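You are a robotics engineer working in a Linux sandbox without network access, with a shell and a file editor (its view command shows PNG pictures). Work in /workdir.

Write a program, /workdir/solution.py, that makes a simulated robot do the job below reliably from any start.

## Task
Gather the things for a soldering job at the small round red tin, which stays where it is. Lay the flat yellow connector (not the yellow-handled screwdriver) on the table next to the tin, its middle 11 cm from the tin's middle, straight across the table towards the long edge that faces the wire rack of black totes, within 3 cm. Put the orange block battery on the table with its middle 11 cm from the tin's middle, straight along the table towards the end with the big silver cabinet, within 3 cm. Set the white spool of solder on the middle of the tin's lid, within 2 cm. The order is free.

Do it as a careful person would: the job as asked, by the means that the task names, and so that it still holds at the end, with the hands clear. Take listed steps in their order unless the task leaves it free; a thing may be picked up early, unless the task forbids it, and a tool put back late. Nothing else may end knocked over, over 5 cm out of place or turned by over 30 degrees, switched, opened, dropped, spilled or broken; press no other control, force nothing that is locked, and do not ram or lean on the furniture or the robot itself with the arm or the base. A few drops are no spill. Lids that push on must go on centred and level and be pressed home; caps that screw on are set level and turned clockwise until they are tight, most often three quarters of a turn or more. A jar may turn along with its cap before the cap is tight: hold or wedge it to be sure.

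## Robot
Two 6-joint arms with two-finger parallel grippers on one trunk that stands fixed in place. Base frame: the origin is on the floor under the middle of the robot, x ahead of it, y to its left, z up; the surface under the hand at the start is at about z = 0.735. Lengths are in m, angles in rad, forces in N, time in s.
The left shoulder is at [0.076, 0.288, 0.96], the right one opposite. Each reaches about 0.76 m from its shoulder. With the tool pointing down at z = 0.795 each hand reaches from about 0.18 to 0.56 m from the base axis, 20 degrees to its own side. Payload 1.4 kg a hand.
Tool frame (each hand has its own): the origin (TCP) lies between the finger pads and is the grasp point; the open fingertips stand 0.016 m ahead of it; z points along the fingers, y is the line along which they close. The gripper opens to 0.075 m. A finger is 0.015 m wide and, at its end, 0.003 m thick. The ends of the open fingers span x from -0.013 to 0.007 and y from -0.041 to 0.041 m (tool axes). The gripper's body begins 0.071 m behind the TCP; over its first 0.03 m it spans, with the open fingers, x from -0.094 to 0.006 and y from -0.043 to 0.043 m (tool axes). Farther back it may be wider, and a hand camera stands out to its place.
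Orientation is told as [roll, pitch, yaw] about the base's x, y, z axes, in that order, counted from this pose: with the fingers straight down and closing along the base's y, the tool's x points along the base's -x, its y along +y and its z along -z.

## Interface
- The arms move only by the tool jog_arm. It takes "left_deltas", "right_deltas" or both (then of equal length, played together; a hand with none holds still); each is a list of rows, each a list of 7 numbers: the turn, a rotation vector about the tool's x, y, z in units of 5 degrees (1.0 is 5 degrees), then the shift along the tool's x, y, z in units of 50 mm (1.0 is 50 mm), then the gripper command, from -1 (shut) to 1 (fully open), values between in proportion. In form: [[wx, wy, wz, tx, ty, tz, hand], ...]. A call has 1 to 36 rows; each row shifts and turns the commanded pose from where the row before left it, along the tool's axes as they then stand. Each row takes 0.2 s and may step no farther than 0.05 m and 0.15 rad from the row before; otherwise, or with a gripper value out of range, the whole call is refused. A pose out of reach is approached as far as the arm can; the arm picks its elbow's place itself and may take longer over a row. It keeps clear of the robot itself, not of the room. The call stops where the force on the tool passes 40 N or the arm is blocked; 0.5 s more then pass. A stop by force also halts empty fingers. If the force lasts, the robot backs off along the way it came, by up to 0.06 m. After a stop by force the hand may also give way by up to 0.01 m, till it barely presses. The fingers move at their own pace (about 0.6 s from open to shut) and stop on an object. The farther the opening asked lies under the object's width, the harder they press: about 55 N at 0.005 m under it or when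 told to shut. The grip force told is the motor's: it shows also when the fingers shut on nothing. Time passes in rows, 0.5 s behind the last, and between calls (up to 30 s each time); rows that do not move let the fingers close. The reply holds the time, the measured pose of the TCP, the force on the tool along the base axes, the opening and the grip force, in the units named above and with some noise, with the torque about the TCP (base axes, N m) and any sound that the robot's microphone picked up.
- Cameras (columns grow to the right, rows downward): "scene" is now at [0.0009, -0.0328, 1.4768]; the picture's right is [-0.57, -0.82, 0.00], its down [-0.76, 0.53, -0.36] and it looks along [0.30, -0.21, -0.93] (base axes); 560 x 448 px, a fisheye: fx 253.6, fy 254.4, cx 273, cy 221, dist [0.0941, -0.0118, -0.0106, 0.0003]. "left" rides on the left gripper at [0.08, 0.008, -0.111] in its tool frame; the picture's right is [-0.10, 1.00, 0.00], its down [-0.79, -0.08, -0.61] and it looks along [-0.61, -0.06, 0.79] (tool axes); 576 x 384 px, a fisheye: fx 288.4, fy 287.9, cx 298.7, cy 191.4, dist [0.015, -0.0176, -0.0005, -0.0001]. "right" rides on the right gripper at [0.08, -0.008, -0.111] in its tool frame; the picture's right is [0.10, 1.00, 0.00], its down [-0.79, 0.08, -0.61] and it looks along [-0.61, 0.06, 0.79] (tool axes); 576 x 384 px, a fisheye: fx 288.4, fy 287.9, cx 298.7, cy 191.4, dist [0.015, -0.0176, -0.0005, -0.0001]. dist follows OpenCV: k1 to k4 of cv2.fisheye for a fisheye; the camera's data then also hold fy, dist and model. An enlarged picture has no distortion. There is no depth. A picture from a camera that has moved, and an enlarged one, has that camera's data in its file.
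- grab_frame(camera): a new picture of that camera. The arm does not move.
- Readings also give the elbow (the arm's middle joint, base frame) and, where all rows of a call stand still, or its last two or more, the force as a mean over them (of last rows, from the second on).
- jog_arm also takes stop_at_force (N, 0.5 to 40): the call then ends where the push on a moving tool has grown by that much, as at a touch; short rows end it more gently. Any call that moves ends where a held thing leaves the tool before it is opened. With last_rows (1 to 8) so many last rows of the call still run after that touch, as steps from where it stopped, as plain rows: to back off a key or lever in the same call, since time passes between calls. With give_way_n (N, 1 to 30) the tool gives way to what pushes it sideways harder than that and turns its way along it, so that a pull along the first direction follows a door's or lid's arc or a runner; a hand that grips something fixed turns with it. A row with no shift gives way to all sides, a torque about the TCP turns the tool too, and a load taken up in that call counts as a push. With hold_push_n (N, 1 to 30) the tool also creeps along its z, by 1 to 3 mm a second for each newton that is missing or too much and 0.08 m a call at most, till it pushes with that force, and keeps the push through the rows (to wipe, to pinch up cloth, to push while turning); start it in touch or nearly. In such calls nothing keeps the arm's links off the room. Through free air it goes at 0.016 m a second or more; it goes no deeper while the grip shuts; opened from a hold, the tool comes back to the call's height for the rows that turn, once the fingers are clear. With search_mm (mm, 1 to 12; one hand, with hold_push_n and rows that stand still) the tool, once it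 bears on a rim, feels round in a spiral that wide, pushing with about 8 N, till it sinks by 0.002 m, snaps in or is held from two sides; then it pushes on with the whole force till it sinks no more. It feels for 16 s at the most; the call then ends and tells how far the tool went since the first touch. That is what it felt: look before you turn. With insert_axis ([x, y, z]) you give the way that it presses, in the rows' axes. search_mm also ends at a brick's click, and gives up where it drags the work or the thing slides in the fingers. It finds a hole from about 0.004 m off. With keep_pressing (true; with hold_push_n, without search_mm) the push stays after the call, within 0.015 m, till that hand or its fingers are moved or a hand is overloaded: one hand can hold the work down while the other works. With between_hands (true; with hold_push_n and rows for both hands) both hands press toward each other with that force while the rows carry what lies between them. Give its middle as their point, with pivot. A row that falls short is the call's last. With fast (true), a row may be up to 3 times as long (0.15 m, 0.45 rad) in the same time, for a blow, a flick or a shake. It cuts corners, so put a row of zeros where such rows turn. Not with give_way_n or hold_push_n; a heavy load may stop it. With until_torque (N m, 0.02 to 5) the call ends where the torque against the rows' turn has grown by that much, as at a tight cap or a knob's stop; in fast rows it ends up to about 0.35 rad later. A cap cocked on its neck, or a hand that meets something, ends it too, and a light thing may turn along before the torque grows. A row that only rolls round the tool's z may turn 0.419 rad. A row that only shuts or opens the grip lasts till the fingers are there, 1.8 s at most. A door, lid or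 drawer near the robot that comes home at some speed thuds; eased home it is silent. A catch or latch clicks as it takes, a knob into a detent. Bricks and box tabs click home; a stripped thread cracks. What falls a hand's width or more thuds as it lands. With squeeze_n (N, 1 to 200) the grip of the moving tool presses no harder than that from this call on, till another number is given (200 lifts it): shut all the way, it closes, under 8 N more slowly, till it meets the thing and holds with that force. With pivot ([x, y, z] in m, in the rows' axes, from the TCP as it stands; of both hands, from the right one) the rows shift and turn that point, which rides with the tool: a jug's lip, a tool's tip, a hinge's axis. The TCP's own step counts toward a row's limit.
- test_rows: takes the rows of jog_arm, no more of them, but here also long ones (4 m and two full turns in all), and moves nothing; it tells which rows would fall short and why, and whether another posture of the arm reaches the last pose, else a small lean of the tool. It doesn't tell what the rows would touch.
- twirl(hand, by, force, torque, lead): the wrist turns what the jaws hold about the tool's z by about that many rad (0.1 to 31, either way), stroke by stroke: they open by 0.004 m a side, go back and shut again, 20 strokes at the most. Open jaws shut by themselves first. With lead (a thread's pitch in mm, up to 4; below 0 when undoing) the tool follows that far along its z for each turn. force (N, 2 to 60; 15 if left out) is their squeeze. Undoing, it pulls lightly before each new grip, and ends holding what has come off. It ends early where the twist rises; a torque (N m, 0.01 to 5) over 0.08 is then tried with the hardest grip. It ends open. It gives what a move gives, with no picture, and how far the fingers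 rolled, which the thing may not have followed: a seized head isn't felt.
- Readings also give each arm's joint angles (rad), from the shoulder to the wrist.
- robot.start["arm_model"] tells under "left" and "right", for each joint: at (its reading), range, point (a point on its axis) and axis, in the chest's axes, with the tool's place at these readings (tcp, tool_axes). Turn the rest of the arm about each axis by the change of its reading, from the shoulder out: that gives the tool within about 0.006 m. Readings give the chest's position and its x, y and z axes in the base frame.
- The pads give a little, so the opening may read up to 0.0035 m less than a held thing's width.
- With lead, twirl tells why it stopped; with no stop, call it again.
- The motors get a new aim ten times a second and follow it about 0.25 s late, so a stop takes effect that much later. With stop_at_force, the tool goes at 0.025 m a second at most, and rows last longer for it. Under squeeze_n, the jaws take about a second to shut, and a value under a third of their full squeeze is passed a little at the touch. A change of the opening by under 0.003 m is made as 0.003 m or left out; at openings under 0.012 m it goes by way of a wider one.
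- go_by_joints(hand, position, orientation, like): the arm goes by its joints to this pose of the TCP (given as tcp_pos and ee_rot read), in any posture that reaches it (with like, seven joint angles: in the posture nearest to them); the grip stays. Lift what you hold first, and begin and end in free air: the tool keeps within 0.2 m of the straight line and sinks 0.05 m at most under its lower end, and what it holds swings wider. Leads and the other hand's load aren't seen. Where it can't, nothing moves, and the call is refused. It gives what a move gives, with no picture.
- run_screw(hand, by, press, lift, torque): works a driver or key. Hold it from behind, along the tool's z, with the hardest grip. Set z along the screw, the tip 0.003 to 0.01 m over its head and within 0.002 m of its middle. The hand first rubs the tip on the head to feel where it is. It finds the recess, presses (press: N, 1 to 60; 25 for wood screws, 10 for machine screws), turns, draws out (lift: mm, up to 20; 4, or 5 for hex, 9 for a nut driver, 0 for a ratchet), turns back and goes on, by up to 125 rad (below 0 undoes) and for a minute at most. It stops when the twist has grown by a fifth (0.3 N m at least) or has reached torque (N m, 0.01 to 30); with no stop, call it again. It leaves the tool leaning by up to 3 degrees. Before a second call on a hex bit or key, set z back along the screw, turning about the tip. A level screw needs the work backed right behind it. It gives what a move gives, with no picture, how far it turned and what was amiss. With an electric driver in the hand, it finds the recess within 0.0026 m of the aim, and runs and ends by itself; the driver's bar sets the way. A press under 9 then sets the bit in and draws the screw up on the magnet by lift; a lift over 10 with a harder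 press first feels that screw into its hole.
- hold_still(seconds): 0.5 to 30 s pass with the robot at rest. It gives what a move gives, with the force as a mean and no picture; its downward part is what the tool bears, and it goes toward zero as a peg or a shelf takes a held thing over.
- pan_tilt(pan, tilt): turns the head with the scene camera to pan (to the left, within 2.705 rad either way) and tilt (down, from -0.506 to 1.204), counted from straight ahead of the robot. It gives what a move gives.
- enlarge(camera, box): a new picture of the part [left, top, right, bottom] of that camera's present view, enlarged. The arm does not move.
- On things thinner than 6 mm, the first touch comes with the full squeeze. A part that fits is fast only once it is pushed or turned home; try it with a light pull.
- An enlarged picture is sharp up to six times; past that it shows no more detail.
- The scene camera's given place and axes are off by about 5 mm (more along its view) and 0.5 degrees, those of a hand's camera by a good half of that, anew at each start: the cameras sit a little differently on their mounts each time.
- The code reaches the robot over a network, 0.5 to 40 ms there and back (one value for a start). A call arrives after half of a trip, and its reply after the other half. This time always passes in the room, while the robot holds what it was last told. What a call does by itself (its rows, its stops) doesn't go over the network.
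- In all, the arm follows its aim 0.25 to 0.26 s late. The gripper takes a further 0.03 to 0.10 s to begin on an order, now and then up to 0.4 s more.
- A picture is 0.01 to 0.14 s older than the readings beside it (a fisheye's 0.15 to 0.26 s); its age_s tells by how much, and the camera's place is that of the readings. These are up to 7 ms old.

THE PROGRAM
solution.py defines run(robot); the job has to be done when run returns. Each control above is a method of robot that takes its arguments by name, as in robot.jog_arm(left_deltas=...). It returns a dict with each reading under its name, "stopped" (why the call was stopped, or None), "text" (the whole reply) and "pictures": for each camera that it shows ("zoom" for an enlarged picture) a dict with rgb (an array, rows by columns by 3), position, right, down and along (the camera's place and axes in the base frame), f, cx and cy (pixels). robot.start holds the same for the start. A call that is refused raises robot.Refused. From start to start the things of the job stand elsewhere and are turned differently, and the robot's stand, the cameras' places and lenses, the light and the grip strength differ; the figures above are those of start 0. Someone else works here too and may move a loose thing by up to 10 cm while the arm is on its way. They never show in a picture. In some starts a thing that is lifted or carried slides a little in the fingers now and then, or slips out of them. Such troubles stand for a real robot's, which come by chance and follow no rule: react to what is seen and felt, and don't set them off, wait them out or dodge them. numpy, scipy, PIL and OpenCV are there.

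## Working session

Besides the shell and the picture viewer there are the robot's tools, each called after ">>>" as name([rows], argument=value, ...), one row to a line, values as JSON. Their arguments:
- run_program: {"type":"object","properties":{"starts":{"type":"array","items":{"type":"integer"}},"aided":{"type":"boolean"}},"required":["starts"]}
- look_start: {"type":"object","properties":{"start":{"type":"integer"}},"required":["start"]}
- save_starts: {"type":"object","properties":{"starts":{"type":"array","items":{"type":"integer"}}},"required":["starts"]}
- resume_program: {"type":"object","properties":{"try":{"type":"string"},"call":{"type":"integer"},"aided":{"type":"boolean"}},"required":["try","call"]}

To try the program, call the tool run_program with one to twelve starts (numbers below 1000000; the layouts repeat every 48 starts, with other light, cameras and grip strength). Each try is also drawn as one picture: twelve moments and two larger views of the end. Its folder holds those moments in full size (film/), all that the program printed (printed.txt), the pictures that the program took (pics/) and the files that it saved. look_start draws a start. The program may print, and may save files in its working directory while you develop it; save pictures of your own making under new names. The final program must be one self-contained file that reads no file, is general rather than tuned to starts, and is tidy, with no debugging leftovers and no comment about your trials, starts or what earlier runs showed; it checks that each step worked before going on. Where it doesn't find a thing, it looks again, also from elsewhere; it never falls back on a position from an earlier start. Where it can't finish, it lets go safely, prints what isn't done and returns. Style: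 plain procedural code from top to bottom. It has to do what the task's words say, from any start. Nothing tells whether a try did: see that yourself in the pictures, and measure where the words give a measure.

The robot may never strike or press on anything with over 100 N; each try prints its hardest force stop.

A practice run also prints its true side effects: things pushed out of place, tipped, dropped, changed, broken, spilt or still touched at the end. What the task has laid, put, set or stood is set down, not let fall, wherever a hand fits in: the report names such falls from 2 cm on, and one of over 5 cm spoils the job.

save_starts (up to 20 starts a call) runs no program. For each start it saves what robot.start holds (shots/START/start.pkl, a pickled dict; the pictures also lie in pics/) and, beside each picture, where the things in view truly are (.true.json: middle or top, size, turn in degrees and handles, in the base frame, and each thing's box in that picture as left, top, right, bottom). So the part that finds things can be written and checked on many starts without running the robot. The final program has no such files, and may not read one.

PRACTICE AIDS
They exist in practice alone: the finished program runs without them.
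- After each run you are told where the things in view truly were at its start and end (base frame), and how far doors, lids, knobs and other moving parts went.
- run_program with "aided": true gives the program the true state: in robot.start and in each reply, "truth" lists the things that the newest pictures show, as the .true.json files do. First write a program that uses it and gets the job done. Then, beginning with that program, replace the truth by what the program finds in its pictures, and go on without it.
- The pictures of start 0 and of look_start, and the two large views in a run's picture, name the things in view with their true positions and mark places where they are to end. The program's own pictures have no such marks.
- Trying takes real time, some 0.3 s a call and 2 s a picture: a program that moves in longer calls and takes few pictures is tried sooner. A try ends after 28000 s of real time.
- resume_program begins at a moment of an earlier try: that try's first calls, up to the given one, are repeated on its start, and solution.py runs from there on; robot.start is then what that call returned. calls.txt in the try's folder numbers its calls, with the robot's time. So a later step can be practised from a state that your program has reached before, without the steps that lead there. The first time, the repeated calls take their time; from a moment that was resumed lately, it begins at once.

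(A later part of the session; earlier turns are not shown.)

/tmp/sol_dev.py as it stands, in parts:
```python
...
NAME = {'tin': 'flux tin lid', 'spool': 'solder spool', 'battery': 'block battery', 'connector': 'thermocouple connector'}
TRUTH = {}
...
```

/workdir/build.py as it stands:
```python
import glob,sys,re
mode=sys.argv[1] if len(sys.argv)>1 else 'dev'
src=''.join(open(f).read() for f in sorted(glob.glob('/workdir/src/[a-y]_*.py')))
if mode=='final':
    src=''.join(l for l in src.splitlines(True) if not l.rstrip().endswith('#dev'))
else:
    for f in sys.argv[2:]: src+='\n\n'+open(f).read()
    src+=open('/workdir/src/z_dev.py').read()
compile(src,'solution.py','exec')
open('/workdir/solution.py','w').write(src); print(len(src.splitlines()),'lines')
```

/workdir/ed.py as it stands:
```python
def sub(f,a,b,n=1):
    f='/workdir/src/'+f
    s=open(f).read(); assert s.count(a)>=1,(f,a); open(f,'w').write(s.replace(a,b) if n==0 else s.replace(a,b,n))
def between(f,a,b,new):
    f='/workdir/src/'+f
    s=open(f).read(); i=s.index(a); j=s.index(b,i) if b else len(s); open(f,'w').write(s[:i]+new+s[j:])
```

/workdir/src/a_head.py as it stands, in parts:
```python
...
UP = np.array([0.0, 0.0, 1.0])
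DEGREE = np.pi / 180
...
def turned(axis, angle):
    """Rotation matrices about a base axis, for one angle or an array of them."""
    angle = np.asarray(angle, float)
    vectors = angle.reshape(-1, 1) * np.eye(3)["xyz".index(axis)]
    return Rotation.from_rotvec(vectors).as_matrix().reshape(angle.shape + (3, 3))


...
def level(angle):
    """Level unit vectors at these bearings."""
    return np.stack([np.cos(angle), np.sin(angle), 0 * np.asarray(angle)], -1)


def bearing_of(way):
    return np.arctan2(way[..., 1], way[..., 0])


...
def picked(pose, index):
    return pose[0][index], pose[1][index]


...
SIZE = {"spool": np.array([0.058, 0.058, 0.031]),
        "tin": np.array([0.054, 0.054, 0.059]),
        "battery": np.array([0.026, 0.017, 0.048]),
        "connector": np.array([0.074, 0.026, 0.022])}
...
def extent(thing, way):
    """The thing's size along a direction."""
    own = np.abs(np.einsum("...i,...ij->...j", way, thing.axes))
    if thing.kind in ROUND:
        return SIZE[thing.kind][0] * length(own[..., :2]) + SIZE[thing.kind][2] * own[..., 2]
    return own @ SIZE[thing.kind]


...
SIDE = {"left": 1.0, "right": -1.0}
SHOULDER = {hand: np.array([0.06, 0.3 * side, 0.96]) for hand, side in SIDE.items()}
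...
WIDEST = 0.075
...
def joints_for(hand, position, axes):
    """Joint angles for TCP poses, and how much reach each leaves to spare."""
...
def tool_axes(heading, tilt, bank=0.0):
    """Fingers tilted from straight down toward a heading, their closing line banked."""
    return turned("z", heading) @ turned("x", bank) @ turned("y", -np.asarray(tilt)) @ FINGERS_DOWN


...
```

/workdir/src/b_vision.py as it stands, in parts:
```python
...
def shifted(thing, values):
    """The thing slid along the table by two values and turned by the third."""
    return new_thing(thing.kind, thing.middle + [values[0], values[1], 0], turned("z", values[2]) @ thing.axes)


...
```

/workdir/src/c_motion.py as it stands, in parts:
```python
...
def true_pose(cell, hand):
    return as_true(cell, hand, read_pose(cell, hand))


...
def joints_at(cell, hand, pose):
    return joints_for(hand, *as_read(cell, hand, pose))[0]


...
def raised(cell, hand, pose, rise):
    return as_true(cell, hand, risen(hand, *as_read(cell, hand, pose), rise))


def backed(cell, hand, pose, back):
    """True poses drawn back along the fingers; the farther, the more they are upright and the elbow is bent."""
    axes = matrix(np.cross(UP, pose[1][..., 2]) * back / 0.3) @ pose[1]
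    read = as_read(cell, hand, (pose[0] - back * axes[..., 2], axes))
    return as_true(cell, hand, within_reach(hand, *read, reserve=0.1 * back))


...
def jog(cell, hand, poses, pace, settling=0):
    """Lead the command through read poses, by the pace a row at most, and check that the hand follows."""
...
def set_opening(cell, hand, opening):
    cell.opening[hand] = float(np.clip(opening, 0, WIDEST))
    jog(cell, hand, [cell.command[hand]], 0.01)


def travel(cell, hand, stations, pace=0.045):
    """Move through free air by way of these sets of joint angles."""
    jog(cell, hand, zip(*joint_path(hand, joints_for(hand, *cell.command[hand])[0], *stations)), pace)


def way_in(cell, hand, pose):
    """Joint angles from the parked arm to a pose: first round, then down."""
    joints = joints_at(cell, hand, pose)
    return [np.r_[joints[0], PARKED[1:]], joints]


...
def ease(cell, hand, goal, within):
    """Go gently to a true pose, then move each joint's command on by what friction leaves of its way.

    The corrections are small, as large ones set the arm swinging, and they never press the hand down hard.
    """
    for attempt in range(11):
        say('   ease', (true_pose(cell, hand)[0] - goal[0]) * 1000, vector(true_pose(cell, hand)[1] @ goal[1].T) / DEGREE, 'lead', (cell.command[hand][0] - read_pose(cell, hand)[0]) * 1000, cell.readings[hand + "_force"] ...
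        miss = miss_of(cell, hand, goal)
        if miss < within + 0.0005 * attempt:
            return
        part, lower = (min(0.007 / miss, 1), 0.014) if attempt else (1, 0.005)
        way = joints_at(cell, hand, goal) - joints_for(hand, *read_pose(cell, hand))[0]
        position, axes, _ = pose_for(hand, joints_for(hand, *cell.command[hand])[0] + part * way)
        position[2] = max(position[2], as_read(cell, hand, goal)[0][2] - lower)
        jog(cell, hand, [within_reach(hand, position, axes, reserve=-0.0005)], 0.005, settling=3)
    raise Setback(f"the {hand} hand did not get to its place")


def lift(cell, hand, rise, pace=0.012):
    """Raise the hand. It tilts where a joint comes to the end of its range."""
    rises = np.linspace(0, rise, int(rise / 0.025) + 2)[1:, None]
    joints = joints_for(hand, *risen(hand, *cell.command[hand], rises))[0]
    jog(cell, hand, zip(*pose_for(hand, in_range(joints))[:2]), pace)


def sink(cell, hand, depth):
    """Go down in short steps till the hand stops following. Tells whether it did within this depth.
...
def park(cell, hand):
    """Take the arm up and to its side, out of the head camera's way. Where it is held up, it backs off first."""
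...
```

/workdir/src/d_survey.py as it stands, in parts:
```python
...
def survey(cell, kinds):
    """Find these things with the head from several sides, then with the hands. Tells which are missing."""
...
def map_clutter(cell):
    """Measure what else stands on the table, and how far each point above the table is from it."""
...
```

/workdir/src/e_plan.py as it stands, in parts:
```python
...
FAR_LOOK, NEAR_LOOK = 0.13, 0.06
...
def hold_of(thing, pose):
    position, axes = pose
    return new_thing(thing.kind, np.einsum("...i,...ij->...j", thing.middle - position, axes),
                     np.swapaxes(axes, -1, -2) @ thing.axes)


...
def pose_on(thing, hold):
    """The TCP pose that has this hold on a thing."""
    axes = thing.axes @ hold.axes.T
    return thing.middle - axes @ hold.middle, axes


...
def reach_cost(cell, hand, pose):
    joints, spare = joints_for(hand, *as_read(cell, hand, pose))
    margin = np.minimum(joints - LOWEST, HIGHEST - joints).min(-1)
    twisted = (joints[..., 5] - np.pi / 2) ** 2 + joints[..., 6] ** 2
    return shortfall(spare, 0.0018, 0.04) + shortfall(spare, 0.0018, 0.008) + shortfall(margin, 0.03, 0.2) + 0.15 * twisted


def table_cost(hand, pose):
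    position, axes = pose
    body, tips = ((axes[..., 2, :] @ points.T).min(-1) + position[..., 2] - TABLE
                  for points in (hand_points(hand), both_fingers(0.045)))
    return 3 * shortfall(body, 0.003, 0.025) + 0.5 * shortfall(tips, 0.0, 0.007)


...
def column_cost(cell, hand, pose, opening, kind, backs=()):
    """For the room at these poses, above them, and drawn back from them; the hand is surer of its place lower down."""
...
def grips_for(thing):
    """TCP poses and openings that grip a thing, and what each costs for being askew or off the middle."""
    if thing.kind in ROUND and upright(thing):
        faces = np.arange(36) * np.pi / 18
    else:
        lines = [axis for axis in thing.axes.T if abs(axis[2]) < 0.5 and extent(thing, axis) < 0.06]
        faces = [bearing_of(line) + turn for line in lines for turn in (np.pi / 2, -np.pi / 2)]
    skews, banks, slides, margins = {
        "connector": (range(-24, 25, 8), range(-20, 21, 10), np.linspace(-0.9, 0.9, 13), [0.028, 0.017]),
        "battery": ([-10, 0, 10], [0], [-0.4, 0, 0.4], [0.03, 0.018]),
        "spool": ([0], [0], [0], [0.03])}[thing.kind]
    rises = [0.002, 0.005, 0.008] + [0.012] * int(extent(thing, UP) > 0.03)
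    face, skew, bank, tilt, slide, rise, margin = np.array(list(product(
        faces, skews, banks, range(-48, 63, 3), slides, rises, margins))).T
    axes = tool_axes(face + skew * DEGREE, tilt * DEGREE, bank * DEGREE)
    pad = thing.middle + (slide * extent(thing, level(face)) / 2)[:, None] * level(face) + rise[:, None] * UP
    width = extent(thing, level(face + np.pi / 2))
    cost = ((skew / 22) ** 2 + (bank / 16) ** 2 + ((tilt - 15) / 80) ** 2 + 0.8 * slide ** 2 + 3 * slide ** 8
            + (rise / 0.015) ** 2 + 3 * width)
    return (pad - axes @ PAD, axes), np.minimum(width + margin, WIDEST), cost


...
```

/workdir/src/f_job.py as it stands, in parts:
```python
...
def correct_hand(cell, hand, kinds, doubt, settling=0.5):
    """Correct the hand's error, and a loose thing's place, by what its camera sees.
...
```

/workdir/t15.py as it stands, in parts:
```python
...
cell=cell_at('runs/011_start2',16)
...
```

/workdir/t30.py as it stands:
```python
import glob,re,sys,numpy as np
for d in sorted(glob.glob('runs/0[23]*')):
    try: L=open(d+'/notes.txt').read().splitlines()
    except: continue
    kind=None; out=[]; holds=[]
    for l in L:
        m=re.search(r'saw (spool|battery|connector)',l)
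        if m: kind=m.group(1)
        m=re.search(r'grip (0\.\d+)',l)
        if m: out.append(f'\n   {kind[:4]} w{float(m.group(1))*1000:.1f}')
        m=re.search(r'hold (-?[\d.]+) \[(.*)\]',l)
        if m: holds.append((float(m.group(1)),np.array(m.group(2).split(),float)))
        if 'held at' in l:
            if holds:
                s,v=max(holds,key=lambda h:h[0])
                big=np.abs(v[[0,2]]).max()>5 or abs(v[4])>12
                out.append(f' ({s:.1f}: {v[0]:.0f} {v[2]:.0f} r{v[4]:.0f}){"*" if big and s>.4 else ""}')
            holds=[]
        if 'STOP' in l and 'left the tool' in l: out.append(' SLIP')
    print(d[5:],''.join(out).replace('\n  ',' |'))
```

```bash
cd /workdir && for s in 143 117; do echo == $s; grep -n "plan connector" runs/033_start$s/notes.txt | cut -c1-220; a=$(grep -n "plan connector" runs/033_start$s/notes.txt | sed -n 2p | cut -d: -f1); b=$(grep -n SETBACK runs/033_start$s/notes.txt | head -1 | cut -d: -f1); sed -n "${a},${b}p" runs/033_start$s/notes.txt | cut -c1-150; grep "find scene conn\|find scene tin" runs/033_start$s/notes.txt | head -5; done; python t30.py | tail -24 | cut -c1-260
```

```text
== 143
11:[41] plan connector left cost 11.4 (place 2.7) [735.2 133.2 754.9] head -38 tilt 54 bank 10 pad [-33.3   0.    8. ] open 54 gaps [18.4 15.9  6.9] spare 7 -> [503.4  29.  765.3] head -74 tilt 46 bank 10
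106:[108] plan connector left cost 10.7 (place 0.9) [736.1 132.9 754.9] head -38 tilt 54 bank 10 pad [-33.3   0.    8. ] open 54 gaps [15.2 10.2  6.9] spare 6 -> [503.8  30.3 760.1] head -74 tilt 50 bank 10
109:[111] plan connector left cost 11.2 (place 0.9) [739.3 130.9 754.9] head -37 tilt 54 bank 10 pad [-27.8  -0.    8. ] open 54 gaps [10.4 11.6  6.9] spare 5 -> [507.5  26.1 759.8] head -74 tilt 50 bank 10
134:[144] plan connector None
135:[144] plan connector None
235:[206] plan connector None
236:[206] plan connector None
237:[206] plan connector None
238:[206] plan connector None
239:[206] plan connector None
240:[206] plan connector None
241:[206] plan connector None
242:[206] plan connector None
[108] plan connector left cost 10.7 (place 0.9) [736.1 132.9 754.9] head -38 tilt 54 bank 10 pad [-33.3   0.    8. ] open 54 gaps [15.2 10.2  6.9] spa
[111]   saw connector (0.99, 'colour', array([ 9.5, -1.3,  4.9,  1.2, -3. ,  0.3, -2. ,  0.3,  1.5]))
[111]   error [ 9.5 -1.3  4.9] [ 1.2 -3.   0.3]
[111] plan connector left cost 11.2 (place 0.9) [739.3 130.9 754.9] head -37 tilt 54 bank 10 pad [-27.8  -0.    8. ] open 54 gaps [10.4 11.6  6.9] spa
[112]    ease [-41.7  21.1  75.6] [ 6.6  6.1 -0.7] lead [-0.5  0.7 -5.6] [-4.6  0.7 -0.7]
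[113]    ease [-1.2  0.9  1.4] [ 0.3 -0.2 -0.2] lead [ 0.   0.1 -6.4] [-1.6  0.4  1.1]
[115]   saw connector (1.0, 'colour', array([-1.6, -0.4,  3.1,  0.9,  0.4, -0.1,  0.3,  0.2, -0.2]))
[115]   error [ 7.9 -1.7  8. ] [ 2.2 -2.6  0.2]
[115]    ease [-23.6  11.5  30.7] [3.9 4.9 0. ] lead [ 0.   0.1 -6.3] [-3.1  1.   0.8]
[116]    ease [-1.6  0.9  2. ] [ 0.2  0.7 -0.2] lead [ 1.  -0.6 -7. ] [-5.7  1.1  1.6]
[116]    ease [-18.4  10.4  17.9] [ 2.1  4.1 -0.2] lead [ 1.  -0.6 -7. ] [-5.7  1.1  1.6]
[117]    ease [1.3 1.5 1. ] [-0.2 -0.6  0.1] lead [-1.  -1.9 -6. ] [-0.9  0.4  1. ]
[119]   saw connector (0.74, 'colour', array([-2. , -0.1,  0.9,  0.4,  0.1,  0.3,  0.3, -0. , -2. ]))
[119]   saw connector (0.7, 'colour', array([-1.8, -0.3,  0.8,  0.6, -0. ,  0.3,  0.4,  0.1, -2. ]))
[119]   error [ 5.9 -1.8  9. ] [ 2.6 -2.5  0.4]
[119]    ease [-0.8  0.1  1.8] [ 0.2 -0.5  2.3] lead [-1.  -1.9 -5.9] [-1.5  1.5  1. ]
[120]    ease [ -4.3  -2.  -11.8] [-0.   1.4  0.3] lead [2.9 0.1 6.8] [ 8.1 -1.9 -2.6]
[121]    ease [-0.  -2.8  0.2] [-0.4 -0.5 -0. ] lead [0.7 1.9 0.6] [-9.4  1.9  0.4]
[122]   grip 0.0 44.9
[122] SETBACK the connector is not in the fingers
[14] find scene tin [415.3  -1.  764.5] yaw -1  0.94
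[26] find scene tin [417.5  -3.  764.5] yaw -4  0.98
[29] find scene connector [773.9 120.3 746. ] yaw -14  1.0
[94] find scene tin [417.8  -2.9 764.5] yaw -3  0.98
[96] find scene connector [774.8 120.  746. ] yaw -14  0.99
== 117
11:[42] plan connector left cost 9.6 (place 2.8) [726.2  98.1 755.3] head -30 tilt 51 bank 10 pad [-27.7  -0.    8. ] open 54 gaps [14.5 34.3 15.2] spare 2 -> [500.1 -23.6 765.2] head -66 tilt 43 bank 10
89:[104] plan connector left cost 8.5 (place 0.8) [721.1  99.7 755.3] head -30 tilt 51 bank 10 pad [-33.3   0.    8. ] open 54 gaps [ 9.1 33.  15.2] spare 7 -> [502.3 -14.6 760.7] head -76 tilt 47 bank 10
92:[107] plan connector left cost 7.1 (place 0.8) [720.8  99.9 755.7] head -31 tilt 48 bank 10 pad [-33.3   0.    8. ] open 54 gaps [15.8 34.3 22.9] spare 7 -> [502.5 -13.7 755.7] head -76 tilt 48 bank 10
117:[140] plan connector None
118:[140] plan connector None
208:[200] plan connector None
209:[200] plan connector None
210:[200] plan connector None
211:[200] plan connector None
212:[200] plan connector None
213:[200] plan connector None
214:[200] plan connector None
215:[200] plan connector None
[104] plan connector left cost 8.5 (place 0.8) [721.1  99.7 755.3] head -30 tilt 51 bank 10 pad [-33.3   0.    8. ] open 54 gaps [ 9.1 33.  15.2] spar
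[107]   saw connector (1.0, 'colour', array([ 2.4,  2.6, -6.1,  1.2,  2. ,  0.4, -0.5, -0.3, -0.8]))
[107]   error [ 2.4  2.6 -6.1] [1.2 2.  0.4]
[107] plan connector left cost 7.1 (place 0.8) [720.8  99.9 755.7] head -31 tilt 48 bank 10 pad [-33.3   0.    8. ] open 54 gaps [15.8 34.3 22.9] spar
[108]    ease [-50.2  20.6  63.1] [3.5 8.9 0.9] lead [-0.1  0.8 -5.5] [-7.9  1.8 -0.5]
[109]    ease [0.7 0.3 1.3] [0.4 0.3 0.1] lead [-1.4  0.7 -6.3] [0.8 0.  1.3]
[111]   saw connector (1.0, 'colour', array([-0.6,  1.3, -1.4,  0.2, -0. ,  0.1,  0.3, -0.3,  0.1]))
[111]   error [ 1.8  4.  -7.5] [1.5 2.  0.5]
[111]    ease [-19.6   9.8  28.1] [2.5 5.  0.2] lead [-1.4  0.7 -6.2] [0.5 0.2 0.7]
[112]    ease [-1.3  1.5  0.9] [ 0.2 -0.2  0. ] lead [-0.5 -0.6 -5.9] [ 1.9 -1.   1.4]
[112]    ease [-17.7   8.1  18.5] [1.6 3.1 0. ] lead [-0.5 -0.6 -5.9] [ 1.9 -1.   1.4]
[113]    ease [ 0.2 -0.2  1.6] [-0.3 -0.2 -0.2] lead [-1.2 -0.2 -6.6] [ 3.8 -0.8  0.6]
[115]   saw connector (0.72, 'colour', array([ 3.6, -1.2, -1.3,  0.6,  0.5,  0.2, -0.8,  0.2, -1. ]))
[115]   saw connector (0.72, 'colour', array([ 3.6, -1.2, -1.3,  0.6,  0.5,  0.2, -0.8,  0.2, -1. ]))
[115]   error [ 5.4  2.7 -8.8] [2.1 2.5 0.7]
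[115]    ease [ 4.3 -2.4  0.3] [0.4 0.3 0.9] lead [-1.2 -0.2 -6.6] [ 6.1 -1.3  1.2]
[116]    ease [ 3.8 -0.8  0.5] [-0.1 -0.6  0.6] lead [-4.6  0.5 -5.5] [ 8.7 -3.1  0.3]
[117]    ease [ 0.2 -0.6  0.3] [-0.  -0.  -0.2] lead [-4.9  1.  -5.8] [-3.8  0.9 -0.5]
[118]   grip 0.0 38.1
[118] SETBACK the connector is not in the fingers
[14] find scene tin [410.5 -52.8 764.5] yaw 4  0.96
[27] find scene tin [411.4 -50.1 764.5] yaw -4  0.96
[30] find scene connector [760.2  87.6 746. ] yaw -14  1.0
[90] find scene tin [411.4 -50.1 764.5] yaw -2  0.95
[92] find scene connector [760.4  87.9 746. ] yaw -14  1.0
032_start119  | conn w25.1 (0.8: 1 1 r0) (0.8: 0 -0 r-0) | batt w16.2 (0.9: 0 -0 r-0) (1.0: 0 -0 r-0) | spoo w55.8 (0.7: -1 -0 r-0) (0.8: -0 -0 r0)
032_start120  | conn w25.1 (0.8: 0 -1 r0) (0.8: 0 0 r0) | batt w16.1 (1.0: 1 -0 r0) (1.0: 0 -1 r-0) | spoo w54.9 (0.8: -0 -2 r0) (0.7: -1 -0 r-5)
032_start121  | conn w25.1 (0.8: -0 -1 r0) (0.9: -0 0 r-0) | batt w25.1 (0.9: 1 0 r-0) (1.0: -0 0 r0) | spoo w55.9 (0.4: 9 -21 r13) (0.4: 2 -7 r7)
032_start122  | conn w25.1 (0.8: 1 -1 r1) (0.9: 0 0 r-0) | batt w16.1 (0.9: -2 -0 r-0) (1.0: -0 2 r-0) | spoo w55.4 (0.8: -0 -0 r-1) (0.8: -0 -0 r-0)
032_start123  | batt w16.2 (0.9: -1 1 r2) (1.0: -0 0 r0) | conn w25.1 (0.8: -2 2 r0) (0.6: 1 1 r5) | spoo w55.6 (0.8: -0 -0 r-0) (0.3: 2 -4 r-4)
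032_start127  | conn w25.0 (0.8: 2 -1 r1) (0.9: 0 -0 r0) | batt w25.1 (0.5: 1 -9 r-17)* (0.7: 1 -1 r-6) | batt w16.1 (0.9: 1 -1 r-0) (1.0: 0 -0 r-0) | spoo w56.2 (0.8: 0 -0 r-0) (0.8: 0 -0 r-0)
032_start128  | batt w25.2 (0.8: -0 0 r0) (0.9: 0 -0 r-0) | conn w25.2 (0.8: -4 -0 r0) (0.4: 0 4 r12) | spoo w56.7 (0.8: 0 -0 r-0) (0.8: 1 -1 r0)
032_start129  | batt w16.1 (0.8: -2 1 r-1) (0.8: 1 -0 r4) | conn w24.9 (0.8: 2 0 r-2) (0.9: 1 0 r-1) | spoo w55.7 (0.3: 2 -7 r7) (0.6: -0 3 r4)
032_start130  | conn w25.0 (0.8: 1 -1 r0) (0.9: -0 -0 r0) | batt w25.0 (1.0: 0 -2 r-1) (1.0: 0 -0 r-0) | spoo w54.9 (0.8: -1 0 r-0) (0.8: 0 -0 r-0)
032_start132  | conn w25.1 (0.8: -0 -0 r-0) (0.9: -0 0 r0) | batt w25.1 (0.8: -1 -0 r1) (0.8: 0 -1 r0)
032_start161  | batt w16.2 (0.9: 2 -2 r-4) (0.9: -0 1 r3) | conn w25.4 (0.8: -6 2 r0)* (0.8: -6 9 r3)* | spoo w56.0 (0.6: -0 -1 r-2) (0.4: -0 -1 r2)
032_start166  | batt w25.2 (0.9: -0 -1 r-0) (0.9: -0 0 r0) | conn w25.2 (0.6: -0 -0 r2) (0.5: 2 3 r5) | spoo w56.2 (0.8: -1 -1 r-0) (0.8: 2 -2 r-0)
033_start117  | batt w16.1 (0.9: -1 -0 r-1) (1.0: 0 0 r0) | conn w0.0 | spoo w55.4 (0.8: 1 -1 r-1) (0.8: 0 -0 r0)
033_start133  | conn w25.1 (0.8: 0 -1 r0) (0.9: 0 0 r-0) | batt w25.2 (0.9: -0 -0 r0) (1.0: 2 2 r-1) | spoo w55.1 (0.8: 1 -0 r0) (0.8: 0 0 r0)
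033_start134  | conn w25.2 (0.9: 2 -1 r0) (0.9: 0 1 r-0) | batt w16.3 (1.0: 0 -1 r-0) (1.0: 0 -0 r-0) | spoo w54.3 (0.9: -0 0 r-0) (0.8: -0 -0 r-0)
033_start135  | conn w25.0 (0.8: 2 -1 r1) (0.9: -0 0 r-0) | batt w25.0 (0.9: -1 1 r0) (1.0: -0 3 r-1) | spoo w54.2 (0.7: 0 -1 r-0) (0.8: 0 0 r0)
033_start136  | batt w16.1 (0.9: -0 0 r-0) (1.0: -0 -0 r0) | conn w25.2 (0.8: 3 -6 r0)* (0.4: 1 2 r3) | spoo w55.1 (0.7: 0 -1 r-0) (0.8: 0 -0 r4)
033_start137  | conn w25.0 (0.8: -2 -2 r0) (0.8: 0 -0 r0) | batt w25.0 (0.9: 1 -1 r-0) (1.0: -0 -0 r0) | spoo w56.2 (0.4: 1 -1 r2) (0.3: 3 -7 r-0)
033_start138  | batt w25.0 (0.9: -1 1 r1) (0.9: 1 -1 r-1) | conn w25.0 (0.9: 3 -4 r0) (0.5: 0 1 r-1) | spoo w55.8 (0.7: -0 0 r-0) (0.8: 0 -0 r0)
033_start139  | batt w16.0 (1.0: -1 -0 r1) (1.0: -0 0 r0) | conn w25.1 (0.9: 2 -1 r1) SLIP | conn w25.1 (0.9: 0 -2 r0) (0.6: 2 1 r4) | spoo w56.6 (0.8: 1 -2 r-2) SLIP | spoo w56.6 (0.8: 1 -0 r-0) (0.8: -0 -0 r-0)
033_start140  | conn w25.2 (0.9: 1 0 r0) (0.8: -0 0 r0) | batt w16.2 (1.0: 0 -1 r-1) (1.0: -0 -0 r-0) | spoo w54.9 (0.8: -1 0 r-0) (0.8: 1 -0 r4)
033_start142  | batt w25.0 (1.0: -1 0 r0) (0.9: 2 6 r-0)* | conn w25.0 (0.7: -4 8 r-0)* (0.9: -0 3 r-2) | spoo w56.3 (0.8: -1 -3 r-2) (0.8: 0 -0 r-0)
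033_start143  | batt w16.1 (0.9: 1 -1 r2) (1.0: -0 -0 r0) | conn w0.0 | spoo w55.4 (0.8: -1 2 r3) (0.9: 0 0 r-0)
033_start172  | batt w16.0 (0.8: 5 10 r-8)* (0.8: 6 12 r-2)* | conn w25.3 (0.8: -1 -3 r5) | spoo w56.3 SLIP | spoo w56.0 (0.7: -0 -0 r-0) SLIP | spoo w56.0 (0.1: 3 6 r6) SLIP | spoo w55.7 (0.8: 1 -0 r-2) (0.3: 0 0 r-4)
```

```bash
cd /workdir && cat > x_drag.py <<'E'
KIND_BY_TIN = lambda cell: 'spool' if cell.things['tin'].middle[0] > 0.55 else 'connector'

def tr(kind):
    t = TRUTH.get(NAME[kind]); return np.array(t['centre']) * 1000, t['yaw'], t.get('tilt')

def gather(cell):
    survey(cell, SIZE); map_clutter(cell)
    kind = KIND_BY_TIN(cell); thing = cell.things[kind]
    best = None
    for hand in SIDE:
        ahead = bearing_of(thing.middle - SHOULDER[hand])
        skew, tilt, roll, slide = np.array(list(product(range(-30, 31, 10), range(30, 66, 5), range(-105, 106, 15), (0.3, 0.6)))).T
        axes = tool_axes(ahead + skew * DEGREE, tilt * DEGREE) @ turned('z', roll * DEGREE)
        way = thing.axes[:, 0] * np.sign(thing.axes[0, 0]) if kind == 'connector' else level(ahead)
        top = thing.middle + (extent(thing, UP) / 2 + 0.003) * UP - slide[:, None] * extent(thing, way) / 2 * way
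        pose = top - axes @ [0, 0, 0.016], axes
        cost = reach_cost(cell, hand, pose) + table_cost(hand, pose) + (tilt / 60) ** 2
        cost = cost + column_cost(cell, hand, pose, 0.0 * cost, kind, np.linspace(0.02, FAR_LOOK, 6))
        i = cost.argmin()
        print(hand, 'cost', cost[i], 'skew', skew[i], 'tilt', tilt[i], 'roll', roll[i], 'slide', slide[i], 'spare', joints_for(hand, *picked(pose, i))[1])
        if best is None or cost[i] < best[0]:
            best = cost[i], hand, picked(pose, i), ahead
    cost, hand, pose, ahead = best
    hold = hold_of(thing, pose)
    station = lambda back: backed(cell, hand, pose_on(cell.things[kind], hold), back)
    travel(cell, hand, way_in(cell, hand, station(FAR_LOOK)))
    print(correct_hand(cell, hand, [kind, 'tin'], 1))
    ease(cell, hand, station(NEAR_LOOK), 0.004)
    print(correct_hand(cell, hand, [kind, 'tin'], 0.5), cell.error[hand][0] * 1000)
    set_opening(cell, hand, 0)
    ease(cell, hand, raised(cell, hand, station(0), 0.015), 0.004)
    print('above', true_pose(cell, hand)[0] * 1000, tr(kind))
    print(sink(cell, hand, 0.05))
    print('touch', true_pose(cell, hand)[0] * 1000, tr(kind), cell.readings[hand + '_force'])
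    cell.robot.grab_frame(camera=hand)
    p, R = cell.command[hand]
    jog(cell, hand, [(p - 0.012 * UP, R)], 0.004, 2)
    print('press', true_pose(cell, hand)[0] * 1000, tr(kind), cell.readings[hand + '_force'])
    for k in range(5):
        p, R = cell.command[hand]
        jog(cell, hand, [(p - 0.008 * level(ahead + (0 if kind == 'connector' else -SIDE[hand] * 0.9)), R)], 0.004, 1)
        print('drag', true_pose(cell, hand)[0] * 1000, tr(kind), cell.readings[hand + '_force'])
    cell.robot.grab_frame(camera=hand)
    lift(cell, hand, 0.08)
    print('end', tr(kind))
    park(cell, hand)
E
python build.py dev x_drag.py
```

```text
1730 lines
```

>>> run_program(starts=[143,132], aided=true)

```text
start 143: the program ran to its end; ended at 112 s after 71 calls; force stops 0; side effects: none; picture: runs/034_start143/film.png
truly, at the start (base frame, m): thermocouple connector middle [0.765, 0.118, 0.746], turned -104.0 degrees; work table top [0.59, -0.1, 0.735], turned -90.0 degrees; block battery middle [0.504, 0.082, 0.759], turned 8.0 degrees; solder spool middle [0.213, -0.099, 0.75], turned 116.0 degrees; flux tin lid middle [0.41, 0.0, 0.788], turned -90.0 degrees; flux tin middle [0.41, 0.0, 0.763], turned -90.0 degrees; motor connector middle [0.525, -0.214, 0.745], turned -90.0 degrees; rubber grommet middle [0.379, 0.375, 0.738], turned -90.0 degrees; splice connector middle [0.325, 0.42, 0.74], turned -70.0 degrees; data plug middle [0.526, 0.335, 0.739], turned -90.0 degrees; power adapter middle [0.606, 0.152, 0.749], turned 60.0 degrees; usb cable middle [0.461, 0.425, 0.737]; blower rotor middle [0.225, 0.542, 1.144], turned to 0.0 degrees (shut 0.0, open 360.0); stepper motor middle [0.63, 0.045, 0.764], turned -80.0 degrees
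truly, at the end (base frame, m): thermocouple connector middle [0.765, 0.118, 0.746], turned -104.0 degrees; work table top [0.59, -0.1, 0.735], turned -90.0 degrees; block battery middle [0.504, 0.082, 0.759], turned 8.0 degrees; solder spool middle [0.213, -0.099, 0.75], turned 116.0 degrees; flux tin lid middle [0.41, 0.0, 0.788], turned -90.0 degrees
truly, parts that move: blower rotor turns from 0 (shut) to 360 (open) degrees: 0 at the start, 0 to 0 on the way, 0 at the end; laptop lid turns from 0 (shut) to 135 (open) degrees: 107 at the start, 107 to 107 on the way, 107 at the end
solution.py:1571: RuntimeWarning: invalid value encountered in multiply
  cost = cost + column_cost(cell, hand, pose, 0.0 * cost, kind, np.linspace(0.02, FAR_LOOK, 6))
left cost nan skew -30.0 tilt 30.0 roll -105.0 slide 0.3 spare -0.09759229509139211
right cost nan skew -30.0 tilt 30.0 roll -105.0 slide 0.3 spare -0.1928029991779845
True
True [ 1.7 -4.9 -2.7]
above [647.7 142.2 788.7] (array([765., 118., 746.]), -104.0, 0)
True
touch [648.5 143.5 771.7] (array([765., 118., 746.]), -104.0, 0) [9.6, -1.0, -0.6]
press [647.7 142.5 762.1] (array([765., 118., 746.]), -104.0, 0) [-2.8, 1.6, 1.2]
drag [644.6 143.1 757.3] (array([765., 118., 746.]), -104.0, 0) [7.0, -0.7, -0.2]
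drag [638.8 144.  757.6] (array([765., 118., 746.]), -104.0, 0) [8.1, -1.0, -0.8]
drag [630.8 145.3 757.4] (array([765., 118., 746.]), -104.0, 0) [5.5, -0.9, -0.6]
drag [621.8 146.6 757.8] (array([765., 118., 746.]), -104.0, 0) [7.6, -0.5, 0.3]
drag [614.8 148.9 758.3] (array([765., 118., 746.]), -104.0, 0) [7.0, -0.7, -0.6]
end (array([765., 118., 746.]), -104.0, 0)
Not done: connector, battery, spool.

start 132: the program ran to its end; ended at 114 s after 72 calls; force stops 0; side effects: none; picture: runs/034_start132/film.png
truly, at the start (base frame, m): thermocouple connector middle [0.312, -0.072, 0.746], turned 76.0 degrees; work table top [0.46, 0.1, 0.735], turned 90.0 degrees; block battery middle [0.593, -0.176, 0.759], turned 103.0 degrees; solder spool middle [0.727, 0.005, 0.75], turned -162.0 degrees; flux tin lid middle [0.64, 0.0, 0.788], turned 90.0 degrees; usb plug middle [0.392, -0.211, 0.738], turned 100.0 degrees; power adapter middle [0.445, -0.152, 0.749], turned -120.0 degrees; stepper motor middle [0.42, -0.045, 0.764], turned 100.0 degrees; screwdriver middle [0.411, 0.302, 0.747], turned 20.0 degrees; motor connector middle [0.525, 0.214, 0.745], turned 90.0 degrees; data plug middle [0.524, -0.335, 0.739], turned 90.0 degrees
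truly, at the end (base frame, m): thermocouple connector middle [0.312, -0.072, 0.746], turned 76.0 degrees; work table top [0.46, 0.1, 0.735], turned 90.0 degrees; block battery middle [0.593, -0.176, 0.759], turned 103.0 degrees; solder spool middle [0.727, 0.005, 0.75], turned -162.0 degrees; flux tin lid middle [0.64, 0.0, 0.788], turned 90.0 degrees
truly, parts that move: carton lid turns from 0 (shut) to 150 (open) degrees: -0 at the start, -0 to -0 on the way, -0 at the end
solution.py:1571: RuntimeWarning: invalid value encountered in multiply
  cost = cost + column_cost(cell, hand, pose, 0.0 * cost, kind, np.linspace(0.02, FAR_LOOK, 6))
left cost nan skew -30.0 tilt 30.0 roll -105.0 slide 0.3 spare -0.10810054647444145
right cost nan skew -30.0 tilt 30.0 roll -105.0 slide 0.3 spare -0.09949135636071837
True
True [  6.6 -13.1  -9.7]
above [625.5  30.7 798.6] (array([727.,   5., 750.]), -162.0, 0)
True
touch [625.6  30.5 785.5] (array([727.,   5., 750.]), -162.0, 0) [0.3, -0.3, 0.9]
press [626.2  29.5 779.7] (array([727.,   5., 750.]), -162.0, 0) [-0.2, -0.5, 1.5]
drag [618.1  36.9 760.9] (array([727.,   5., 750.]), -162.0, 0) [7.9, -3.2, -1.8]
drag [614.9  45.2 760.6] (array([727.,   5., 750.]), -162.0, 0) [-2.1, -0.1, -1.0]
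drag [613.9  53.4 762.1] (array([727.,   5., 750.]), -162.0, 0) [10.3, -3.2, -1.6]
drag [612.3  60.9 762. ] (array([727.,   5., 750.]), -162.0, 0) [7.2, -2.3, -2.1]
drag [610.   68.2 762. ] (array([727.,   5., 750.]), -162.0, 0) [7.4, -1.2, -1.2]
end (array([727.,   5., 750.]), -162.0, 0)
Not done: connector, battery, spool.
```

```bash
cd /workdir && python - <<'E'
s=open('x_drag.py').read()
s=s.replace("0.0 * cost, kind","0.0 * tilt, kind").replace("    cost, hand, pose, ahead = best\n","    cost, hand, pose, ahead = best\n    pickle.dump({k: v for k, v in vars(cell).items() if k not in ('robot', 'readings')}, open('cell.pkl', 'wb'))\n    assert np.isfinite(cost)\n")
open('x_drag.py','w').write(s)
E
python build.py dev x_drag.py
```

```text
1732 lines
```

>>> run_program(starts=[143,132], aided=true)

```text
start 143: the program ran to its end; ended at 111 s after 72 calls; force stops 0; side effects: none; picture: runs/035_start143/film.png
truly, at the start (base frame, m): thermocouple connector middle [0.765, 0.118, 0.746], turned -104.0 degrees; work table top [0.59, -0.1, 0.735], turned -90.0 degrees; block battery middle [0.504, 0.082, 0.759], turned 8.0 degrees; solder spool middle [0.213, -0.099, 0.75], turned 116.0 degrees; flux tin lid middle [0.41, 0.0, 0.788], turned -90.0 degrees; flux tin middle [0.41, 0.0, 0.763], turned -90.0 degrees; motor connector middle [0.525, -0.214, 0.745], turned -90.0 degrees; rubber grommet middle [0.379, 0.375, 0.738], turned -90.0 degrees; splice connector middle [0.325, 0.42, 0.74], turned -70.0 degrees; data plug middle [0.526, 0.335, 0.739], turned -90.0 degrees; power adapter middle [0.606, 0.152, 0.749], turned 60.0 degrees; usb cable middle [0.461, 0.425, 0.737]; blower rotor middle [0.225, 0.542, 1.144], turned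 to 0.0 degrees (shut 0.0, open 360.0); stepper motor middle [0.63, 0.045, 0.764], turned -80.0 degrees
truly, at the end (base frame, m): thermocouple connector middle [0.766, 0.118, 0.746], turned -104.0 degrees; work table top [0.59, -0.1, 0.735], turned -90.0 degrees; block battery middle [0.504, 0.082, 0.759], turned 8.0 degrees; solder spool middle [0.213, -0.099, 0.75], turned 116.0 degrees; flux tin lid middle [0.41, 0.0, 0.788], turned -90.0 degrees
truly, parts that move: blower rotor turns from 0 (shut) to 360 (open) degrees: 0 at the start, 0 to 0 on the way, 0 at the end
left cost 1.5306054467513677 skew 0.0 tilt 55.0 roll 45.0 slide 0.6 spare 0.013198057722946355
right cost inf skew -30.0 tilt 30.0 roll -105.0 slide 0.3 spare -0.19258940313079775
True
True [ 6.2 -3.6 10.8]
above [734.1 127.9 784.8] (array([765., 118., 746.]), -104.0, 0)
True
touch [735.3 128.1 768.9] (array([765., 118., 746.]), -104.0, 0) [3.3, -1.9, 0.9]
press [739.8 127.3 767.7] (array([765., 118., 746.]), -104.0, 0) [-7.0, 1.4, 2.5]
drag [739.  127.2 767.3] (array([765., 118., 746.]), -104.0, 0) [7.7, -2.5, 0.2]
drag [732.5 129.2 767.1] (array([765., 118., 746.]), -104.0, 0) [7.2, -1.6, 0.1]
drag [712.6 134.9 746.4] (array([766., 118., 746.]), -104.0, 0) [3.1, -1.5, -1.1]
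drag [705.3 137.3 746.8] (array([766., 118., 746.]), -104.0, 0) [6.3, -2.0, -2.1]
drag [697.9 138.5 747.6] (array([766., 118., 746.]), -104.0, 0) [5.6, -1.6, -1.4]
end (array([766., 118., 746.]), -104.0, 0)
Not done: connector, battery, spool.

start 132: the program ran to its end; ended at 116 s after 76 calls; force stops 0; side effects: none; picture: runs/035_start132/film.png
truly, at the start (base frame, m): thermocouple connector middle [0.312, -0.072, 0.746], turned 76.0 degrees; work table top [0.46, 0.1, 0.735], turned 90.0 degrees; block battery middle [0.593, -0.176, 0.759], turned 103.0 degrees; solder spool middle [0.727, 0.005, 0.75], turned -162.0 degrees; flux tin lid middle [0.64, 0.0, 0.788], turned 90.0 degrees; usb plug middle [0.392, -0.211, 0.738], turned 100.0 degrees; power adapter middle [0.445, -0.152, 0.749], turned -120.0 degrees; stepper motor middle [0.42, -0.045, 0.764], turned 100.0 degrees; screwdriver middle [0.411, 0.302, 0.747], turned 20.0 degrees; motor connector middle [0.525, 0.214, 0.745], turned 90.0 degrees; data plug middle [0.524, -0.335, 0.739], turned 90.0 degrees
truly, at the end (base frame, m): thermocouple connector middle [0.312, -0.072, 0.746], turned 76.0 degrees; work table top [0.46, 0.1, 0.735], turned 90.0 degrees; block battery middle [0.593, -0.176, 0.759], turned 103.0 degrees; solder spool middle [0.722, 0.013, 0.75], turned -169.0 degrees; flux tin lid middle [0.64, 0.0, 0.788], turned 90.0 degrees
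left cost 2.1540520062898643 skew -10.0 tilt 65.0 roll -75.0 slide 0.6 spare 0.017605180493337202
right cost 2.4825103681994665 skew 20.0 tilt 65.0 roll 75.0 slide 0.6 spare 0.00762053882508551
True
True [ 11.5 -15.8  -9.1]
above [711.8   4.  792.5] (array([727.,   5., 750.]), -162.0, 0)
True
touch [711.9   2.7 774.9] (array([727.,   5., 750.]), -162.0, 0) [1.9, 0.7, -0.9]
press [714.9   1.5 772.8] (array([728.,   4., 750.]), -162.0, 0) [-6.7, 2.3, 4.4]
drag [715.4   5.  772.7] (array([728.,   4., 750.]), -162.0, 0) [5.4, -2.1, -1.1]
drag [711.8  10.2 772.7] (array([727.,   5., 750.]), -163.0, 0) [6.0, -2.1, -1.2]
drag [709.6  16.2 772.2] (array([726.,   7., 750.]), -165.0, 0) [4.6, -2.1, -0.3]
drag [707.3  24.  772.2] (array([724.,  10., 750.]), -167.0, 0) [5.6, -2.5, -1.3]
drag [705.5  32.9 772.2] (array([722.,  13., 750.]), -169.0, 0) [5.8, -1.8, -1.2]
end (array([722.,  13., 750.]), -169.0, 0)
Not done: connector, battery, spool.
```

```bash
cd /workdir && cat > x_drag2.py <<'E'
def tr(kind):
    t = TRUTH.get(NAME[kind]); return np.array(t['centre']) * 1000, t['yaw']

def gather(cell):
    survey(cell, SIZE); map_clutter(cell)
    kind, hand = 'connector', 'left'
    first = True
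    for tilt, roll, opening, push, sign in [(0, 0, 0, .008, 1), (30, 0, 0, .008, -1), (45, 0, 0, .008, 1), (45, 0, 0.008, .008, -1), (45, 90, 0, .008, 1), (45, 0, 0, .02, -1), (45, 20, 0, .008, 1)]:
        thing = cell.things[kind]
        way = thing.axes[:, 0] * np.sign(thing.axes[0, 0])
        axes = tool_axes(bearing_of(way), tilt * DEGREE) @ turned('z', roll * DEGREE)
        top = thing.middle + (extent(thing, UP) / 2 + 0.003) * UP - sign * 0.006 * way
        hold = hold_of(thing, (top - axes @ [0, 0, 0.016], axes))
        station = lambda back: backed(cell, hand, pose_on(cell.things[kind], hold), back)
        set_opening(cell, hand, WIDEST)
        if first:
            travel(cell, hand, way_in(cell, hand, station(FAR_LOOK))); first = False
        else:
            travel(cell, hand, [joints_at(cell, hand, station(FAR_LOOK))], 0.02)
        correct_hand(cell, hand, [kind, 'tin'], 1)
        ease(cell, hand, station(NEAR_LOOK), 0.004)
        correct_hand(cell, hand, [kind, 'tin'], 0.5)
        set_opening(cell, hand, opening)
        ease(cell, hand, raised(cell, hand, station(0), 0.015), 0.004)
        sink(cell, hand, 0.05)
        p, R = cell.command[hand]
        jog(cell, hand, [(p - push * UP, R)], 0.004, 2)
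        a, c = true_pose(cell, hand)[0], tr(kind)[0]
        p, R = cell.command[hand]
        jog(cell, hand, [(p + sign * 0.022 * way, R)], 0.003, 2)
        print(tilt, roll, opening, push, 'hand', (true_pose(cell, hand)[0] - a) * 1000, 'thing', tr(kind)[0] - c, tr(kind)[1], 'z', a[2] * 1000, cell.readings[hand + '_force'])
        cell.things[kind] = shifted(cell.things[kind], np.r_[(tr(kind)[0] - c)[:2] / 1000, 0])
        lift(cell, hand, 0.08)
    park(cell, hand)
E
python build.py dev x_drag2.py
```

```text
1718 lines
```

>>> run_program(starts=[41], aided=true)

```text
start 41: the program ran to its end; ended at 335 s after 231 calls; force stops 0; side effects: none; picture: runs/036_start41/film.png
truly, at the start (base frame, m): thermocouple connector middle [0.563, 0.539, 0.746], turned -59.0 degrees; work table top [0.559, 0.276, 0.735], turned -45.0 degrees; block battery middle [0.414, 0.371, 0.759], turned 83.0 degrees; solder spool middle [0.417, -0.04, 0.75], turned 133.0 degrees; flux tin lid middle [0.361, 0.219, 0.788], turned -45.0 degrees; laptop lid middle [-0.042, 0.618, 0.871], turned to 107.0 degrees (shut 0.0, open 135.0); data plug middle [0.206, 0.538, 0.739], turned -45.0 degrees; usb cable middle [0.096, 0.555, 0.737]; flux tin middle [0.361, 0.219, 0.763], turned -45.0 degrees; laptop middle [0.074, 0.722, 0.744], turned -48.0 degrees; usb plug middle [0.387, 0.543, 0.738], turned -35.0 degrees; power adapter middle [0.391, 0.465, 0.749], turned 105.0 degrees; blower rotor middle [-0.153, 0.472, 1.144], turned to 0.0 degrees (shut 0.0, open 360.0); motor connector middle [0.593, 0.149, 0.745], turned -45.0 degrees; usb plug middle [-0.126, 0.714, 0.738], turned 125.0 degrees; blower stand middle [-0.214, 0.478, 0.948], turned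 -45.0 degrees
truly, at the end (base frame, m): thermocouple connector middle [0.56, 0.536, 0.746], turned -58.0 degrees; work table top [0.559, 0.276, 0.735], turned -45.0 degrees; block battery middle [0.414, 0.371, 0.759], turned 83.0 degrees; solder spool middle [0.417, -0.04, 0.75], turned 133.0 degrees; flux tin lid middle [0.361, 0.219, 0.788], turned -45.0 degrees
truly, parts that move: laptop lid turns from 0 (shut) to 135 (open) degrees: 107 at the start, 107 to 107 on the way, 107 at the end; blower rotor turns from 0 (shut) to 360 (open) degrees: 0 at the start, 0 to 0 on the way, 0 at the end
0 0 0 0.008 hand [-0.6  0.4  0.1] thing [0. 0. 0.] -59.0 z 751.1027313678144 [-3.6, -2.3, 5.0]
30 0 0 0.008 hand [-5.7 -4.5 -0.6] thing [-6. -2.  0.] -59.0 z 772.8116334229098 [5.1, 2.9, 1.3]
45 0 0 0.008 hand [19.9 11.8  0.3] thing [0. 0. 0.] -59.0 z 770.8437037405167 [-2.7, -2.4, 2.1]
45 0 0.008 0.008 hand [-11.7  -6.9  -0.3] thing [0. 0. 0.] -59.0 z 771.0925292612981 [3.1, 1.9, 1.4]
45 90 0 0.008 hand [19.6 10.3  0.4] thing [6. 2. 0.] -58.0 z 766.4986932700504 [-3.9, -1.8, 1.8]
45 0 0 0.02 hand [-13.7  -6.7  -0.3] thing [0. 0. 0.] -58.0 z 770.2799483083876 [2.6, 1.4, 2.2]
45 20 0 0.008 hand [20.1 10.8  0.3] thing [0. 0. 0.] -58.0 z 769.9828205187442 [-3.7, -3.2, 3.6]
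Not done: connector, battery, spool.
```

```bash
cd /workdir && python - <<'E'
from ed import *
sub('e_plan.py','''    skews, banks, slides, margins = {
        "connector": (range(-24, 25, 8), range(-20, 21, 10), np.linspace(-0.9, 0.9, 13), [0.028, 0.017]),
        "battery": ([-10, 0, 10], [0], [-0.4, 0, 0.4], [0.03, 0.018]),
        "spool": ([0], [0], [0], [0.03])}[thing.kind]
    rises = [0.002, 0.005, 0.008] + [0.012] * int(extent(thing, UP) > 0.03)
''','''    skews, banks, slides, margins, rises = {
        "connector": (range(-24, 25, 8), range(-20, 21, 10), np.linspace(-0.9, 0.9, 13), [0.028, 0.017], [2, 5, 8]),
        "battery": ([-10, 0, 10], [0], [-0.4, 0, 0.4], [0.03, 0.018], [2, 5, 8, 12]),
        "spool": ([0], [0], [0], [0.03], [-2, 1, 4, 8])}[thing.kind]
''')
sub('e_plan.py','faces, skews, banks, range(-48, 63, 3), slides, rises, margins))).T','faces, skews, banks, range(-48, 63, 3), slides, np.array(rises) / 1000, margins))).T')
sub('e_plan.py','+ (rise / 0.015) ** 2 + 3 * width)','+ (rise - rise.min()) / (0.005 if thing.kind == "spool" else 0.025) + 3 * width)')
sub('c_motion.py','''cell.readings[hand + "_force"], level=2)  #dev
        miss =''','''cell.readings[hand + "_force"], truths(), level=2)  #dev
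        miss =''')
open('src/z_dev.py','a').write('''

def truths():
    return ' '.join(f"{k[:4]} {np.array(TRUTH[n]['centre']) * 1000} {TRUTH[n]['yaw']}" for k, n in NAME.items() if n in TRUTH and k in ('connector', 'spool'))
''')
E
python build.py dev
```

```text
1685 lines
```

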